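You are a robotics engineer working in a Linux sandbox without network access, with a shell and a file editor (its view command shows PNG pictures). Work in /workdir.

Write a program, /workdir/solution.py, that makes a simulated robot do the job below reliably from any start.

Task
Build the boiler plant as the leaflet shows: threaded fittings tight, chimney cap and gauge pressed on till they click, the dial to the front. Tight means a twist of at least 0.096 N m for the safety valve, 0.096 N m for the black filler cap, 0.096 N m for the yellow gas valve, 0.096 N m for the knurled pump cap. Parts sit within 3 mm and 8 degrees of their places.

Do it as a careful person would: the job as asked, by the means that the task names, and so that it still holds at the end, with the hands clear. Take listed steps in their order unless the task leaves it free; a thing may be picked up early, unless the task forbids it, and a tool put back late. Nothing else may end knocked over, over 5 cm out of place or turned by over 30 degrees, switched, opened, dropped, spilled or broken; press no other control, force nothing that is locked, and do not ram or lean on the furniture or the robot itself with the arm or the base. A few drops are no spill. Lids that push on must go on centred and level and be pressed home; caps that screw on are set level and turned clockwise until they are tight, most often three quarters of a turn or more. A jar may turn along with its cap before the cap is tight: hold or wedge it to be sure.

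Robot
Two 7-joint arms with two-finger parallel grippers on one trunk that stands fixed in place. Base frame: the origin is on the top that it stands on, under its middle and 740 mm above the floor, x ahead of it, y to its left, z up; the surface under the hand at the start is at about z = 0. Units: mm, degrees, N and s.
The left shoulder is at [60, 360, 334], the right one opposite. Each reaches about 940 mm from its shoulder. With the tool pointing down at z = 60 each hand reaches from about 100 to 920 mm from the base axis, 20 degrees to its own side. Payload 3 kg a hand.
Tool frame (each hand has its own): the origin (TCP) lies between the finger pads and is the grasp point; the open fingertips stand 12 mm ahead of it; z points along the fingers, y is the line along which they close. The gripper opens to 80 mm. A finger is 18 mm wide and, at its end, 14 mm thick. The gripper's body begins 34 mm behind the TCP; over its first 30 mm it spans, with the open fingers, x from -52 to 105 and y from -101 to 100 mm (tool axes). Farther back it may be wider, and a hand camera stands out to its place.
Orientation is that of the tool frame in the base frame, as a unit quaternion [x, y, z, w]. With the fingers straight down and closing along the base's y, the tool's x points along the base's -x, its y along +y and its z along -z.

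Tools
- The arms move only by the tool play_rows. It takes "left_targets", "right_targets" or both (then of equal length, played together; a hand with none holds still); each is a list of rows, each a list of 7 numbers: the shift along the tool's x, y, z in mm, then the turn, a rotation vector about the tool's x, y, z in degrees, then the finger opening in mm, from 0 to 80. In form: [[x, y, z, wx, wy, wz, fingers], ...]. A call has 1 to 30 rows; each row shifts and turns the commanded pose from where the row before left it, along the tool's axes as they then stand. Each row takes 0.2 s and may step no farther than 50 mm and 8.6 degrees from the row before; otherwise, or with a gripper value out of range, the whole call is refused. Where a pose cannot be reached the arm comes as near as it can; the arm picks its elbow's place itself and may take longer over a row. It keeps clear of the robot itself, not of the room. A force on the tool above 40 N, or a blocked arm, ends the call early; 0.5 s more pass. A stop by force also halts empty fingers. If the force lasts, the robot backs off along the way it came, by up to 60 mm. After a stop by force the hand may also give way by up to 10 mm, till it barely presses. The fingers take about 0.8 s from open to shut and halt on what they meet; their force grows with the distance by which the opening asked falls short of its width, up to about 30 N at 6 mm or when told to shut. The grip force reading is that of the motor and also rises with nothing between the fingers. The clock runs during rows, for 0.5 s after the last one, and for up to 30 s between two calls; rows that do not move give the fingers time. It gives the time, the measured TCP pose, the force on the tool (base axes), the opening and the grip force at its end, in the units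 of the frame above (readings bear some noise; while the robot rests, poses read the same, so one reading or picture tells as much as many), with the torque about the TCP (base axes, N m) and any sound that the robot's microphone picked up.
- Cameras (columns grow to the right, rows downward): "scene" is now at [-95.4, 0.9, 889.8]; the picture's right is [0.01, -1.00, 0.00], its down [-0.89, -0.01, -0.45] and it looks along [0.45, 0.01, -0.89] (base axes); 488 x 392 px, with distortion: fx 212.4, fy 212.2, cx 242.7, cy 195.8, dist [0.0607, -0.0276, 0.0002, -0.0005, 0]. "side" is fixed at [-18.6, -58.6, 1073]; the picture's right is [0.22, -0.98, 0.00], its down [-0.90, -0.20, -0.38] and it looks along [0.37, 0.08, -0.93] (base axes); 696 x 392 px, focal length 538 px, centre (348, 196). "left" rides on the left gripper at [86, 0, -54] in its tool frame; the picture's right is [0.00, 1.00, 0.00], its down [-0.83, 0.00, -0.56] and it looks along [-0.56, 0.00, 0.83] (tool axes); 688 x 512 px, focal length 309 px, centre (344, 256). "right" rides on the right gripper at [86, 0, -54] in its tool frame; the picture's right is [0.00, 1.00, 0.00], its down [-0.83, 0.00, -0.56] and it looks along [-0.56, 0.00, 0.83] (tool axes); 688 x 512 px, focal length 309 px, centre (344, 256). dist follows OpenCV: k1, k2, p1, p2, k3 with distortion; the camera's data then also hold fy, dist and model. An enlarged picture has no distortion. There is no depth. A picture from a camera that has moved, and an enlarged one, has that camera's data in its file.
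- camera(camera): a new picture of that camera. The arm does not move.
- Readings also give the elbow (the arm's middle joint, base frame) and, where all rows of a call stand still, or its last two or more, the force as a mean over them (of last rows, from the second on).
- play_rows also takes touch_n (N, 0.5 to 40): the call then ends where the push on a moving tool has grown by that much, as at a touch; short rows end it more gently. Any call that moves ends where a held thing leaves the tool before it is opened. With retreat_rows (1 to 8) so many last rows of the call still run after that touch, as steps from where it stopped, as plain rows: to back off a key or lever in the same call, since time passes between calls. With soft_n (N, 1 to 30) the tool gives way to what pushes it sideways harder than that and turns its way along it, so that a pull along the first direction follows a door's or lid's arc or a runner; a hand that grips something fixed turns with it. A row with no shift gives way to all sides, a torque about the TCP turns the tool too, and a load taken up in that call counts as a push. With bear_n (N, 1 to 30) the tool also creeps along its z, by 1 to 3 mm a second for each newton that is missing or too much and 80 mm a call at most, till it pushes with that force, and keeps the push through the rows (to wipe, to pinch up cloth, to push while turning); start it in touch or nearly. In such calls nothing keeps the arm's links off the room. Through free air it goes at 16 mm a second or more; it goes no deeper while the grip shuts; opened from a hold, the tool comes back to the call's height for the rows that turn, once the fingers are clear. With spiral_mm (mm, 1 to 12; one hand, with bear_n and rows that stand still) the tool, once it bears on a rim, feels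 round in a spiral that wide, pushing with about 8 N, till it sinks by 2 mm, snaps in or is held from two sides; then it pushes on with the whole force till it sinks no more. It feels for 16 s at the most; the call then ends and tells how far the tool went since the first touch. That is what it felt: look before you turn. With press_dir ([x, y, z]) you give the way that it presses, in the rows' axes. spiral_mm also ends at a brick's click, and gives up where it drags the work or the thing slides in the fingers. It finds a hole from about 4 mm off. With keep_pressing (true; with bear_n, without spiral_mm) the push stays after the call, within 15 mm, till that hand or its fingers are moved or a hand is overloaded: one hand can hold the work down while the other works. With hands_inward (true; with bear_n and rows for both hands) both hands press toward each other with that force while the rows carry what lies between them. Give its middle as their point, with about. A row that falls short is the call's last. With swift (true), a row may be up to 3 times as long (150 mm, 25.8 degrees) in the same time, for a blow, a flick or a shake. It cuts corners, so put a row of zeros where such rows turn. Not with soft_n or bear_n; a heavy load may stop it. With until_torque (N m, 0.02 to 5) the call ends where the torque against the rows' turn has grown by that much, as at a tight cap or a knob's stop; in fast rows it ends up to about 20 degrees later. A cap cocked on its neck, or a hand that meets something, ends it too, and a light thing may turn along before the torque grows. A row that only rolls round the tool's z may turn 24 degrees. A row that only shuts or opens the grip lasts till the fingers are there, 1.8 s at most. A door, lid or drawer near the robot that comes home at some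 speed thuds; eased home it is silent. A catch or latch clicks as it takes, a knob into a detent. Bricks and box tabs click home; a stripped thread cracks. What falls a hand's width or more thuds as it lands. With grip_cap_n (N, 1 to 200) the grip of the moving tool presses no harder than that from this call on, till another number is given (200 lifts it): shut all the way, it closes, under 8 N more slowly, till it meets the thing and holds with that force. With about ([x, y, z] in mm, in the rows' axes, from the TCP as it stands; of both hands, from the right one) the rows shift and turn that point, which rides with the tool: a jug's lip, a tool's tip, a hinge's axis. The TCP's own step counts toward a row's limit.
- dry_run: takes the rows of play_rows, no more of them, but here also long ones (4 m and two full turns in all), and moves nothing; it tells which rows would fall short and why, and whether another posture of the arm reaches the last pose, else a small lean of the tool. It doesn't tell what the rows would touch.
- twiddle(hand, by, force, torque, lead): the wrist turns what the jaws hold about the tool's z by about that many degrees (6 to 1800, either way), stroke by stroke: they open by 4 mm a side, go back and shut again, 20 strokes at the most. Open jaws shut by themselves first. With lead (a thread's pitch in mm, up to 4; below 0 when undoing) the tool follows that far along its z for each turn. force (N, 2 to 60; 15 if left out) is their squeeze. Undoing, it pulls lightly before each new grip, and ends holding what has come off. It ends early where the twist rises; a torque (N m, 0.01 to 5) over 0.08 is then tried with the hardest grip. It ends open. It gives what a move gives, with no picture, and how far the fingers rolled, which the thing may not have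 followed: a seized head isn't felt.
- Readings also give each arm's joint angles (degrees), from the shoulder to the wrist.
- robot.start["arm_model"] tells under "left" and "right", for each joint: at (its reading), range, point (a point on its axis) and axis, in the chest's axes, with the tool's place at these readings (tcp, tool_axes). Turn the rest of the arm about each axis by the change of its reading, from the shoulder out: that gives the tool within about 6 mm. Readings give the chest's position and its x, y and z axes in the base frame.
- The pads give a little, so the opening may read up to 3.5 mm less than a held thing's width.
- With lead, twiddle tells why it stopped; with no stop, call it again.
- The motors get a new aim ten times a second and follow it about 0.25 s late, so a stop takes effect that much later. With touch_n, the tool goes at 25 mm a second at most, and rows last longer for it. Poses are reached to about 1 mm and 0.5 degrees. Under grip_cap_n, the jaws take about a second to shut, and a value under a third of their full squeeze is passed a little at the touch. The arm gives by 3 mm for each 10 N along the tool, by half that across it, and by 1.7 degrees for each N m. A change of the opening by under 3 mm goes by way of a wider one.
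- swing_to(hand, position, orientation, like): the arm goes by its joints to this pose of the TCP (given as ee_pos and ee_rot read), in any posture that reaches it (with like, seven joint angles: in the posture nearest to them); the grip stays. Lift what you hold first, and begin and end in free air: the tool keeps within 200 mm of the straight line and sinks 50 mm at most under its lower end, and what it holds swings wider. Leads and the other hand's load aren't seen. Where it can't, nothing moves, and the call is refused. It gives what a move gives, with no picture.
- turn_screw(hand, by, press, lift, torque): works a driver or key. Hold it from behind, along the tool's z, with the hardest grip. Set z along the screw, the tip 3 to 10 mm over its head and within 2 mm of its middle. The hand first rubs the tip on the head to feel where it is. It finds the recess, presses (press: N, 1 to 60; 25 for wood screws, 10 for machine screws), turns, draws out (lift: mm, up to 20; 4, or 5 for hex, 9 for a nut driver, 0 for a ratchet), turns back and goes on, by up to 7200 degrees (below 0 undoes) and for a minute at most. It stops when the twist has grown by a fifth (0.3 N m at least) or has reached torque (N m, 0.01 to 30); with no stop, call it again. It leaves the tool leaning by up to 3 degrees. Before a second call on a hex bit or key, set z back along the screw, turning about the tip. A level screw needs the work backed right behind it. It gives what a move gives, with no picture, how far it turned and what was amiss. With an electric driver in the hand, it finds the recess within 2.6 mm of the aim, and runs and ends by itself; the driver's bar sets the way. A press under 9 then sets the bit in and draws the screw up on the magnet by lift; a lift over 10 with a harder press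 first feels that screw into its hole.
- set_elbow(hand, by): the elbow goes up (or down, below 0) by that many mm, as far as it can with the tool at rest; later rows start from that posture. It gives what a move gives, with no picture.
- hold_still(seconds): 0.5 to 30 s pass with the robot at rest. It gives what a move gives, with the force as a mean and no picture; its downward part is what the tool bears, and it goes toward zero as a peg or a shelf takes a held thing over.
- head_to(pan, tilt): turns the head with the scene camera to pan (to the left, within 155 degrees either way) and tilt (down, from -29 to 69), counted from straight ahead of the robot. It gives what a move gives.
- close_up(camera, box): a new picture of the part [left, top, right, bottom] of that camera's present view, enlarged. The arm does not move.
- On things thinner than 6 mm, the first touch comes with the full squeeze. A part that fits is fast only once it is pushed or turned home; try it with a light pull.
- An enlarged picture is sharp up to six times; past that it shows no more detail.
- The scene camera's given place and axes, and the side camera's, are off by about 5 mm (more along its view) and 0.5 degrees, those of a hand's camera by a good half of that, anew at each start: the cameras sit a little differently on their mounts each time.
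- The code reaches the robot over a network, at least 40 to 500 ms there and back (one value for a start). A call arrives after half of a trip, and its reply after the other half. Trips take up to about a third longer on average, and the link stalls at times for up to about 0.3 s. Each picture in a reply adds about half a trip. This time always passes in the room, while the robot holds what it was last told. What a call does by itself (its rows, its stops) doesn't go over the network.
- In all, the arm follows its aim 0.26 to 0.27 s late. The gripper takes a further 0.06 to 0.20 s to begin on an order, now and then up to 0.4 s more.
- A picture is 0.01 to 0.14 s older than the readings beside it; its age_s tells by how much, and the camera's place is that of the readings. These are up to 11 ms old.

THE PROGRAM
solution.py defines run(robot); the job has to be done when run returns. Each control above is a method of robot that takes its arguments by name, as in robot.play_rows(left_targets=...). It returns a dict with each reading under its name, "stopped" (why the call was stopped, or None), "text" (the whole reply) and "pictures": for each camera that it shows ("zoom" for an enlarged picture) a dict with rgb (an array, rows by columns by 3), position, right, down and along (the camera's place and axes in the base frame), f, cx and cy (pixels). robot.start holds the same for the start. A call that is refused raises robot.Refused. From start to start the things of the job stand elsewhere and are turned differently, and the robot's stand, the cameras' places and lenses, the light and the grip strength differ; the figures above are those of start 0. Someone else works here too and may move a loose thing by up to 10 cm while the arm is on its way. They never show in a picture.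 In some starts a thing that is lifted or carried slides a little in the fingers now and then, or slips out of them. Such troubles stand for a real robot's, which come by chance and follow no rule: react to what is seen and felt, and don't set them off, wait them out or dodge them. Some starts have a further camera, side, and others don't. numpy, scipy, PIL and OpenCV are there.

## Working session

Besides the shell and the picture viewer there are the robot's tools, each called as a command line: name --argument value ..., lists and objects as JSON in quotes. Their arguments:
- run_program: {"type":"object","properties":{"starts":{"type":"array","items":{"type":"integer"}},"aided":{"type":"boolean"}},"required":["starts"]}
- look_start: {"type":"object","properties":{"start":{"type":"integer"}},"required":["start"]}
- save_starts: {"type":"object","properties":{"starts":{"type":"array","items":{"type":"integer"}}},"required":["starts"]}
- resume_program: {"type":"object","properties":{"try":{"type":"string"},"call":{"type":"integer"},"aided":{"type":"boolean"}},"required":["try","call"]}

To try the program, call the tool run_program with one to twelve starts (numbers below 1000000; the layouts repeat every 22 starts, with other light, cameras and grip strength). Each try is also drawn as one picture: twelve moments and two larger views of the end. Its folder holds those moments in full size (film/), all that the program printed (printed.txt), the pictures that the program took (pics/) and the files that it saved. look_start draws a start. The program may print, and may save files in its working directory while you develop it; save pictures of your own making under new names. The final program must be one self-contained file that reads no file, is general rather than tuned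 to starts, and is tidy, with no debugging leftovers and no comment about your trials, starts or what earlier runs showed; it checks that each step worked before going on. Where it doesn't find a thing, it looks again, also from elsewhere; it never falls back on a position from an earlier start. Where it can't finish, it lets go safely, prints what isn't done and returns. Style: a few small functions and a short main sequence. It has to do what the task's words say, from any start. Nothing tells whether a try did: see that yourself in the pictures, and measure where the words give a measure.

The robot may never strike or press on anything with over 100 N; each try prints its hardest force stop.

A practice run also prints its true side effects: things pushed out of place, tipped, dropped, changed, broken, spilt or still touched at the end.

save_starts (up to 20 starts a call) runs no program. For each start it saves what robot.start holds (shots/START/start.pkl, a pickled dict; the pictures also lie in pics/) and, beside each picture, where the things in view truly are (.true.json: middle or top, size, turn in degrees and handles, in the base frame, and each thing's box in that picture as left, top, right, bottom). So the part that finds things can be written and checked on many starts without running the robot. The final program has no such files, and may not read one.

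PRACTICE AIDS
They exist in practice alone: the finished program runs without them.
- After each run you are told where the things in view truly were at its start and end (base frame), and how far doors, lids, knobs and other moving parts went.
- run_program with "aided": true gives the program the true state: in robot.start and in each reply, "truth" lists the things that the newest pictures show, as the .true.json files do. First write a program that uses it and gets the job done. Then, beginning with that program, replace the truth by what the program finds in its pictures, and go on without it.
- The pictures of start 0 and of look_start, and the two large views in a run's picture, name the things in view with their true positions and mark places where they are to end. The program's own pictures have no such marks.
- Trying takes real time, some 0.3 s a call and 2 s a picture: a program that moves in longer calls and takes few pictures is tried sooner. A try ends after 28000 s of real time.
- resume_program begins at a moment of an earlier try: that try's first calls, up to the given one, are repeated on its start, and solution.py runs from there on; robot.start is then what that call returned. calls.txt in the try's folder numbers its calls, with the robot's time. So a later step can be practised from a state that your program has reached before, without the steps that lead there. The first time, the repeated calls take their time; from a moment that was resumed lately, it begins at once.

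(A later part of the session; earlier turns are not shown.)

run_program --starts '[0,1,11,12,13,14,16,17]'

```text
start 0: the program ran to its end; ended at 39 s after 86 calls; force stops 0; side effects: none; picture: runs/024_start0/film.png
truly, at the start (base frame, mm): boiler bedplate middle [380.0, 0.0, 7.0], turned -90.0 degrees; ceramic burner middle [328.0, 331.0, 34.0], turned -78.0 degrees; boiler saddle middle [209.0, 385.0, 33.0], turned -59.0 degrees; boiler saddle middle [161.0, 154.0, 23.0], turned 131.0 degrees; copper boiler middle [479.0, 322.0, 47.0], turned -78.0 degrees; steam dome middle [154.0, -150.0, 15.0], turned 99.0 degrees; black chimney middle [270.0, 191.0, 40.0], turned -78.0 degrees; red gas tank middle [355.0, 454.0, 31.0], turned -19.0 degrees; blue water tank middle [167.0, 248.0, 24.0], turned -126.0 degrees; hand pump middle [405.0, 352.0, 34.0], turned -78.0 degrees; wing valve middle [177.0, -283.0, 10.0], turned -138.0 degrees; pump ram middle [387.0, -352.0, 34.0], turned -9.0 degrees; yellow gas pipe middle [351.0, 123.0, 15.0], turned 99.0 degrees; white feed pipe middle [501.0, -32.0, 21.0], turned -104.0 degrees; blue water pipe middle [486.0, -315.0, 20.0], turned 166.0 degrees; safety valve middle [379.0, -473.0, 22.0], turned -77.0 degrees
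truly, at the end (base frame, mm): boiler bedplate middle [380.0, 0.0, 7.0], turned -90.0 degrees; ceramic burner middle [328.0, 331.0, 34.0], turned -78.0 degrees; boiler saddle middle [209.0, 385.0, 33.0], turned -59.0 degrees; boiler saddle middle [161.0, 154.0, 23.0], turned 131.0 degrees; copper boiler middle [479.0, 322.0, 47.0], turned -78.0 degrees; steam dome middle [154.0, -150.0, 15.0], turned 99.0 degrees; black chimney middle [270.0, 191.0, 40.0], turned -78.0 degrees; red gas tank middle [355.0, 454.0, 31.0], turned -19.0 degrees; blue water tank middle [167.0, 248.0, 24.0], turned -126.0 degrees; hand pump middle [405.0, 352.0, 34.0], turned -78.0 degrees; wing valve middle [177.0, -283.0, 10.0], turned -138.0 degrees; pump ram middle [387.0, -352.0, 34.0], turned -9.0 degrees; yellow gas pipe middle [351.0, 123.0, 15.0], turned 99.0 degrees; white feed pipe middle [501.0, -32.0, 21.0], turned -104.0 degrees; blue water pipe middle [486.0, -315.0, 20.0], turned 166.0 degrees; safety valve middle [379.0, -473.0, 22.0], turned -77.0 degrees

start 1: the program ran to its end; ended at 24 s after 51 calls; force stops 0; side effects: none; picture: runs/024_start1/film.png
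truly, at the start (base frame, mm): boiler bedplate middle [380.0, -50.0, 7.0], turned -90.0 degrees; ceramic burner middle [328.0, 281.0, 34.0], turned -78.0 degrees; boiler saddle middle [367.0, 141.0, 33.0], turned -144.0 degrees; boiler saddle middle [244.0, -46.0, 23.0], turned -67.0 degrees; copper boiler middle [479.0, 272.0, 47.0], turned -78.0 degrees; steam dome middle [395.0, -204.0, 15.0], turned -169.0 degrees; black chimney middle [270.0, 141.0, 40.0], turned -78.0 degrees; red gas tank middle [227.0, 190.0, 41.0], turned 137.0 degrees; blue water tank middle [213.0, 283.0, 34.0], turned 8.0 degrees; hand pump middle [405.0, 302.0, 34.0], turned -78.0 degrees; wing valve middle [457.0, -176.0, 18.0], turned 162.0 degrees; pump ram middle [255.0, -171.0, 24.0], turned -46.0 degrees; yellow gas pipe middle [191.0, -183.0, 21.0], turned -132.0 degrees; white feed pipe middle [468.0, 42.0, 15.0], turned 59.0 degrees; blue water pipe middle [595.0, -392.0, 21.0], turned 91.0 degrees; safety valve middle [393.0, -503.0, 22.0], turned -12.0 degrees
truly, at the end (base frame, mm): boiler bedplate middle [380.0, -50.0, 7.0], turned -90.0 degrees; ceramic burner middle [328.0, 281.0, 34.0], turned -78.0 degrees; boiler saddle middle [367.0, 141.0, 33.0], turned -144.0 degrees; boiler saddle middle [244.0, -46.0, 23.0], turned -67.0 degrees; copper boiler middle [479.0, 272.0, 47.0], turned -78.0 degrees; steam dome middle [395.0, -204.0, 15.0], turned -169.0 degrees; black chimney middle [270.0, 141.0, 40.0], turned -78.0 degrees; red gas tank middle [227.0, 190.0, 41.0], turned 137.0 degrees; blue water tank middle [213.0, 283.0, 34.0], turned 8.0 degrees; hand pump middle [405.0, 302.0, 34.0], turned -78.0 degrees; pump ram middle [255.0, -171.0, 24.0], turned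 -46.0 degrees; yellow gas pipe middle [191.0, -183.0, 21.0], turned -132.0 degrees; white feed pipe middle [468.0, 42.0, 15.0], turned 59.0 degrees; blue water pipe middle [595.0, -392.0, 21.0], turned 91.0 degrees; safety valve middle [393.0, -503.0, 22.0], turned -12.0 degrees; black filler cap middle [298.0, -374.0, 19.0], turned 167.0 degrees

start 11: the program ran to its end; ended at 124 s after 74 calls; force stops 0; side effects: none; picture: runs/024_start11/film.png
truly, at the start (base frame, mm): boiler bedplate middle [380.0, 0.0, 7.0], turned -90.0 degrees; ceramic burner middle [218.0, 445.0, 26.0], turned 57.0 degrees; boiler saddle middle [157.0, 259.0, 23.0], turned 17.0 degrees; boiler saddle middle [169.0, 181.0, 23.0], turned -130.0 degrees; copper boiler middle [479.0, 322.0, 47.0], turned -78.0 degrees; steam dome middle [459.0, -438.0, 15.0], turned -158.0 degrees; black chimney middle [270.0, 191.0, 40.0], turned -78.0 degrees; red gas tank middle [219.0, 86.0, 31.0], turned 7.0 degrees; blue water tank middle [321.0, 379.0, 34.0], turned 137.0 degrees; hand pump middle [405.0, 352.0, 34.0], turned -78.0 degrees; wing valve middle [186.0, -90.0, 10.0], turned 163.0 degrees; pump ram middle [435.0, -61.0, 32.0], turned -115.0 degrees; yellow gas pipe middle [268.0, -176.0, 21.0], turned -150.0 degrees; white feed pipe middle [154.0, -163.0, 21.0], turned 149.0 degrees; blue water pipe middle [191.0, -363.0, 21.0], turned -56.0 degrees; safety valve middle [299.0, -318.0, 32.0], turned -102.0 degrees
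truly, at the end (base frame, mm): boiler bedplate middle [380.0, 0.0, 7.0], turned -90.0 degrees; ceramic burner middle [218.0, 445.0, 26.0], turned 57.0 degrees; boiler saddle middle [157.0, 259.0, 23.0], turned 17.0 degrees; boiler saddle middle [169.0, 181.0, 23.0], turned -130.0 degrees; copper boiler middle [479.0, 322.0, 47.0], turned -78.0 degrees; steam dome middle [459.0, -438.0, 15.0], turned -158.0 degrees; black chimney middle [270.0, 191.0, 40.0], turned -78.0 degrees; red gas tank middle [219.0, 86.0, 31.0], turned 7.0 degrees; blue water tank middle [321.0, 379.0, 34.0], turned 137.0 degrees; hand pump middle [405.0, 352.0, 34.0], turned -78.0 degrees; wing valve middle [186.0, -90.0, 10.0], turned 163.0 degrees; pump ram middle [435.0, -61.0, 32.0], turned -115.0 degrees; yellow gas pipe middle [268.0, -176.0, 21.0], turned -150.0 degrees; white feed pipe middle [154.0, -163.0, 21.0], turned 149.0 degrees; blue water pipe middle [191.0, -363.0, 21.0], turned -56.0 degrees; safety valve middle [299.0, -318.0, 32.0], turned -102.0 degrees

start 12: the program ran to its end; ended at 115 s after 75 calls; force stops 0; side effects: none; picture: runs/024_start12/film.png
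truly, at the start (base frame, mm): boiler bedplate middle [330.0, 0.0, 7.0], turned -90.0 degrees; ceramic burner middle [278.0, 332.0, 34.0], turned -79.0 degrees; boiler saddle middle [147.0, 213.0, 23.0], turned 33.0 degrees; boiler saddle middle [165.0, 269.0, 33.0], turned 50.0 degrees; copper boiler middle [429.0, 321.0, 47.0], turned -79.0 degrees; steam dome middle [265.0, -449.0, 15.0], turned -29.0 degrees; black chimney middle [219.0, 193.0, 40.0], turned -79.0 degrees; red gas tank middle [303.0, 187.0, 41.0], turned -70.0 degrees; blue water tank middle [125.0, 88.0, 24.0], turned -41.0 degrees; hand pump middle [177.0, 450.0, 24.0], turned -103.0 degrees; wing valve middle [423.0, -452.0, 10.0], turned -160.0 degrees; pump ram middle [131.0, -455.0, 24.0], turned -142.0 degrees; yellow gas pipe middle [101.0, -11.0, 21.0], turned -63.0 degrees; white feed pipe middle [375.0, -166.0, 30.0], turned -103.0 degrees; blue water pipe middle [340.0, -433.0, 11.0], turned 85.0 degrees; safety valve middle [415.0, -218.0, 32.0], turned -17.0 degrees
truly, at the end (base frame, mm): boiler bedplate middle [330.0, 0.0, 7.0], turned -90.0 degrees; ceramic burner middle [278.0, 332.0, 34.0], turned -79.0 degrees; boiler saddle middle [147.0, 213.0, 23.0], turned 33.0 degrees; boiler saddle middle [165.0, 269.0, 33.0], turned 50.0 degrees; copper boiler middle [429.0, 321.0, 47.0], turned -79.0 degrees; steam dome middle [265.0, -449.0, 15.0], turned -29.0 degrees; black chimney middle [219.0, 193.0, 40.0], turned -79.0 degrees; red gas tank middle [303.0, 187.0, 41.0], turned -70.0 degrees; blue water tank middle [125.0, 88.0, 24.0], turned -41.0 degrees; hand pump middle [177.0, 450.0, 24.0], turned -103.0 degrees; wing valve middle [423.0, -452.0, 10.0], turned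 -160.0 degrees; pump ram middle [131.0, -455.0, 24.0], turned -142.0 degrees; yellow gas pipe middle [101.0, -11.0, 21.0], turned -63.0 degrees; white feed pipe middle [375.0, -166.0, 30.0], turned -103.0 degrees; blue water pipe middle [340.0, -433.0, 11.0], turned 85.0 degrees; safety valve middle [415.0, -218.0, 32.0], turned -17.0 degrees

start 13: the program ran to its end; ended at 107 s after 74 calls; force stops 0; side effects: none; picture: runs/024_start13/film.png
truly, at the start (base frame, mm): boiler bedplate middle [380.0, 100.0, 7.0], turned -90.0 degrees; ceramic burner middle [328.0, 431.0, 34.0], turned -78.0 degrees; boiler saddle middle [204.0, 435.0, 33.0], turned 46.0 degrees; boiler saddle middle [248.0, 557.0, 23.0], turned 29.0 degrees; copper boiler middle [479.0, 422.0, 47.0], turned -78.0 degrees; steam dome middle [422.0, -208.0, 25.0], turned 22.0 degrees; black chimney middle [270.0, 291.0, 40.0], turned -78.0 degrees; red gas tank middle [172.0, 104.0, 31.0], turned -65.0 degrees; blue water tank middle [248.0, 122.0, 24.0], turned 88.0 degrees; hand pump middle [236.0, 327.0, 34.0], turned 96.0 degrees; wing valve middle [405.0, -325.0, 10.0], turned -85.0 degrees; pump ram middle [192.0, -96.0, 24.0], turned 70.0 degrees; yellow gas pipe middle [157.0, 0.0, 21.0], turned 171.0 degrees; white feed pipe middle [206.0, -205.0, 16.0], turned -108.0 degrees; blue water pipe middle [355.0, -22.0, 29.0], turned -136.0 degrees; safety valve middle [243.0, -21.0, 22.0], turned -29.0 degrees
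truly, at the end (base frame, mm): boiler bedplate middle [380.0, 100.0, 7.0], turned -90.0 degrees; ceramic burner middle [328.0, 431.0, 34.0], turned -78.0 degrees; boiler saddle middle [204.0, 435.0, 33.0], turned 46.0 degrees; boiler saddle middle [248.0, 557.0, 23.0], turned 29.0 degrees; copper boiler middle [479.0, 422.0, 47.0], turned -78.0 degrees; steam dome middle [422.0, -208.0, 25.0], turned 22.0 degrees; black chimney middle [270.0, 291.0, 40.0], turned -78.0 degrees; red gas tank middle [172.0, 104.0, 31.0], turned -65.0 degrees; blue water tank middle [248.0, 122.0, 24.0], turned 88.0 degrees; hand pump middle [236.0, 327.0, 34.0], turned 96.0 degrees; wing valve middle [405.0, -325.0, 10.0], turned -85.0 degrees; pump ram middle [192.0, -96.0, 24.0], turned 70.0 degrees; yellow gas pipe middle [157.0, 0.0, 21.0], turned 171.0 degrees; white feed pipe middle [206.0, -205.0, 16.0], turned -108.0 degrees; blue water pipe middle [355.0, -22.0, 29.0], turned -136.0 degrees; safety valve middle [243.0, -21.0, 22.0], turned -29.0 degrees

start 14: the program ran to its end; ended at 119 s after 74 calls; force stops 0; side effects: none; picture: runs/024_start14/film.png
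truly, at the start (base frame, mm): boiler bedplate middle [380.0, 50.0, 7.0], turned -90.0 degrees; ceramic burner middle [328.0, 381.0, 34.0], turned -78.0 degrees; boiler saddle middle [232.0, 103.0, 23.0], turned -89.0 degrees; boiler saddle middle [172.0, 194.0, 23.0], turned 159.0 degrees; copper boiler middle [479.0, 372.0, 47.0], turned -78.0 degrees; steam dome middle [262.0, -44.0, 15.0], turned 143.0 degrees; black chimney middle [270.0, 241.0, 40.0], turned -78.0 degrees; red gas tank middle [208.0, 443.0, 41.0], turned 85.0 degrees; blue water tank middle [237.0, 313.0, 34.0], turned 11.0 degrees; hand pump middle [405.0, 402.0, 34.0], turned -78.0 degrees; wing valve middle [437.0, -242.0, 20.0], turned -99.0 degrees; pump ram middle [166.0, -159.0, 24.0], turned -4.0 degrees; yellow gas pipe middle [491.0, -56.0, 21.0], turned 131.0 degrees; white feed pipe middle [360.0, 85.0, 29.0], turned -156.0 degrees; blue water pipe middle [440.0, -397.0, 21.0], turned 123.0 degrees; safety valve middle [518.0, -335.0, 32.0], turned -65.0 degrees
truly, at the end (base frame, mm): boiler bedplate middle [380.0, 50.0, 7.0], turned -90.0 degrees; ceramic burner middle [328.0, 381.0, 34.0], turned -78.0 degrees; boiler saddle middle [232.0, 103.0, 23.0], turned -89.0 degrees; boiler saddle middle [172.0, 194.0, 23.0], turned 159.0 degrees; copper boiler middle [479.0, 372.0, 47.0], turned -78.0 degrees; steam dome middle [262.0, -44.0, 15.0], turned 143.0 degrees; black chimney middle [270.0, 241.0, 40.0], turned -78.0 degrees; red gas tank middle [208.0, 443.0, 41.0], turned 85.0 degrees; blue water tank middle [237.0, 313.0, 34.0], turned 11.0 degrees; hand pump middle [405.0, 402.0, 34.0], turned -78.0 degrees; wing valve middle [437.0, -242.0, 20.0], turned -99.0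 degrees; pump ram middle [166.0, -159.0, 24.0], turned -4.0 degrees; yellow gas pipe middle [491.0, -56.0, 21.0], turned 131.0 degrees; white feed pipe middle [360.0, 85.0, 29.0], turned -156.0 degrees; blue water pipe middle [440.0, -397.0, 21.0], turned 123.0 degrees; safety valve middle [518.0, -335.0, 32.0], turned -65.0 degrees

start 16: the program ran to its end; ended at 113 s after 74 calls; force stops 0; side effects: none; picture: runs/024_start16/film.png
truly, at the start (base frame, mm): boiler bedplate middle [380.0, 50.0, 7.0], turned -90.0 degrees; ceramic burner middle [277.0, 385.0, 34.0], turned 108.0 degrees; boiler saddle middle [187.0, 454.0, 23.0], turned 123.0 degrees; boiler saddle middle [190.0, 329.0, 23.0], turned 33.0 degrees; copper boiler middle [479.0, 372.0, 47.0], turned -78.0 degrees; steam dome middle [154.0, -169.0, 15.0], turned 113.0 degrees; black chimney middle [270.0, 241.0, 40.0], turned -78.0 degrees; red gas tank middle [194.0, 170.0, 31.0], turned -50.0 degrees; blue water tank middle [202.0, 257.0, 29.0], turned -86.0 degrees; hand pump middle [405.0, 402.0, 34.0], turned -78.0 degrees; wing valve middle [173.0, -24.0, 10.0], turned 168.0 degrees; pump ram middle [203.0, -359.0, 24.0], turned -159.0 degrees; yellow gas pipe middle [334.0, -170.0, 31.0], turned 136.0 degrees; white feed pipe middle [254.0, -31.0, 21.0], turned -1.0 degrees; blue water pipe middle [436.0, -196.0, 31.0], turned 77.0 degrees; safety valve middle [419.0, -358.0, 32.0], turned -87.0 degrees
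truly, at the end (base frame, mm): boiler bedplate middle [380.0, 50.0, 7.0], turned -90.0 degrees; ceramic burner middle [277.0, 385.0, 34.0], turned 108.0 degrees; boiler saddle middle [187.0, 454.0, 23.0], turned 123.0 degrees; boiler saddle middle [190.0, 329.0, 23.0], turned 33.0 degrees; copper boiler middle [479.0, 372.0, 47.0], turned -78.0 degrees; steam dome middle [154.0, -169.0, 15.0], turned 113.0 degrees; black chimney middle [270.0, 241.0, 40.0], turned -78.0 degrees; red gas tank middle [194.0, 170.0, 31.0], turned -50.0 degrees; blue water tank middle [202.0, 257.0, 29.0], turned -86.0 degrees; hand pump middle [405.0, 402.0, 34.0], turned -78.0 degrees; wing valve middle [173.0, -24.0, 10.0], turned 168.0 degrees; pump ram middle [203.0, -359.0, 24.0], turned -159.0 degrees; yellow gas pipe middle [334.0, -170.0, 31.0], turned 136.0 degrees; white feed pipe middle [254.0, -31.0, 21.0], turned -1.0 degrees; blue water pipe middle [436.0, -196.0, 31.0], turned 77.0 degrees; safety valve middle [419.0, -358.0, 32.0], turned -87.0 degrees

start 17: the program ran to its end; ended at 107 s after 74 calls; force stops 0; side effects: none; picture: runs/024_start17/film.png
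truly, at the start (base frame, mm): boiler bedplate middle [380.0, 50.0, 7.0], turned -90.0 degrees; ceramic burner middle [220.0, 268.0, 34.0], turned -81.0 degrees; boiler saddle middle [330.0, 383.0, 33.0], turned -169.0 degrees; boiler saddle middle [175.0, 170.0, 23.0], turned 53.0 degrees; copper boiler middle [483.0, 381.0, 47.0], turned -78.0 degrees; steam dome middle [419.0, -103.0, 19.0], turned 57.0 degrees; black chimney middle [274.0, 250.0, 40.0], turned -78.0 degrees; red gas tank middle [361.0, 301.0, 41.0], turned -69.0 degrees; blue water tank middle [262.0, 396.0, 34.0], turned -77.0 degrees; hand pump middle [409.0, 412.0, 34.0], turned -78.0 degrees; wing valve middle [573.0, -196.0, 10.0], turned -43.0 degrees; pump ram middle [447.0, -171.0, 34.0], turned -174.0 degrees; yellow gas pipe middle [486.0, 111.0, 11.0], turned 100.0 degrees; white feed pipe middle [445.0, -34.0, 29.0], turned 135.0 degrees; blue water pipe middle [258.0, -321.0, 31.0], turned 31.0 degrees; safety valve middle [400.0, 51.0, 30.0], turned -80.0 degrees
truly, at the end (base frame, mm): boiler bedplate middle [380.0, 50.0, 7.0], turned -90.0 degrees; ceramic burner middle [220.0, 268.0, 34.0], turned -81.0 degrees; boiler saddle middle [330.0, 383.0, 33.0], turned -169.0 degrees; boiler saddle middle [175.0, 170.0, 23.0], turned 53.0 degrees; copper boiler middle [483.0, 381.0, 47.0], turned -78.0 degrees; steam dome middle [419.0, -103.0, 19.0], turned 57.0 degrees; black chimney middle [274.0, 250.0, 40.0], turned -78.0 degrees; red gas tank middle [361.0, 301.0, 41.0], turned -69.0 degrees; blue water tank middle [262.0, 396.0, 34.0], turned -77.0 degrees; hand pump middle [409.0, 412.0, 34.0], turned -78.0 degrees; wing valve middle [573.0, -196.0, 10.0], turned -43.0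 degrees; pump ram middle [447.0, -171.0, 34.0], turned -174.0 degrees; yellow gas pipe middle [486.0, 111.0, 11.0], turned 100.0 degrees; white feed pipe middle [445.0, -34.0, 29.0], turned 135.0 degrees; blue water pipe middle [258.0, -321.0, 31.0], turned 31.0 degrees; safety valve middle [400.0, 51.0, 30.0], turned -80.0 degrees
```

```bash
cd /workdir && ls && wc -l src/* && ls dev data runs | head -200
```

```text
__pycache__
bak
build.sh
data
dev
limits
margin
pics
runs
shots
solution.py
src
start0
tmp
   86 src/00_head.py
  155 src/10_shapes.py
  178 src/20_kit.py
   86 src/25_room.py
  218 src/40_arm.py
  109 src/45_view.py
  114 src/50_edges.py
  296 src/55_colours.py
  245 src/60_grasp.py
  239 src/70_skills.py
  146 src/90_main.py
 1872 total
data:
col_true0.npy
col_true8.npy
dry.pkl
found0.pkl
found1.pkl
found10.pkl
found15.pkl
found18.pkl
found19.pkl
found2.pkl
found3.pkl
found4.pkl
found5.pkl
found6.pkl
found7.pkl
found8.pkl
found9.pkl
state0.pkl
state1.pkl
state10.pkl
state11.pkl
state12.pkl
state13.pkl
state14.pkl
state15.pkl
state16.pkl
state17.pkl
state18.pkl
state19.pkl
state2.pkl
state3.pkl
state4.pkl
state5.pkl
state6.pkl
state7.pkl
state8.pkl
state9.pkl
true0.pkl
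true1.pkl
true10.pkl
true15.pkl
true18.pkl
true19.pkl
true2.pkl
true3.pkl
true4.pkl
true5.pkl
true6.pkl
true7.pkl
true8.pkl
true9.pkl

dev:
ba.py
base.py
calib0.py
d1.py
d2.py
d3.py
d4.py
d5.py
dims.py
ed.py
ev.sh
g1.py
g2.py
g3.py
g4.py
g5.py
g6.py
gm.py
hooks.py
kit0.py
lg.sh
lib.py
m_survey.py
m_t1.py
m_t2.py
m_t3.py
m_t4.py
mont.py
p1.py
p2.py
p3.py
p4.py
p5.py
p6.py
raw.sh
strip.py
v1.py
v2.py
v3.py
v4.py

runs:
002_start1
003_start0
004_start0
005_start0
006_start18
007_start0
007_start22
007_start44
008_start0
009_start0
009_start22
010_start0
011_start0
012_start0
013_start0
013_start2
014_start1
014_start10
014_start15
014_start18
014_start19
014_start3
014_start4
014_start5
014_start6
014_start7
014_start8
014_start9
015_start10
015_start19
015_start3
015_start9
016_start3
017_start0
017_start10
017_start3
018_start0
018_start10
018_start3
018_start9
019_start10
020_start10
021_start3
022_start10
023_start1
023_start2
023_start4
023_start5
023_start6
023_start7
023_start9
024_start0
024_start1
024_start11
024_start12
024_start13
024_start14
024_start16
024_start17
```

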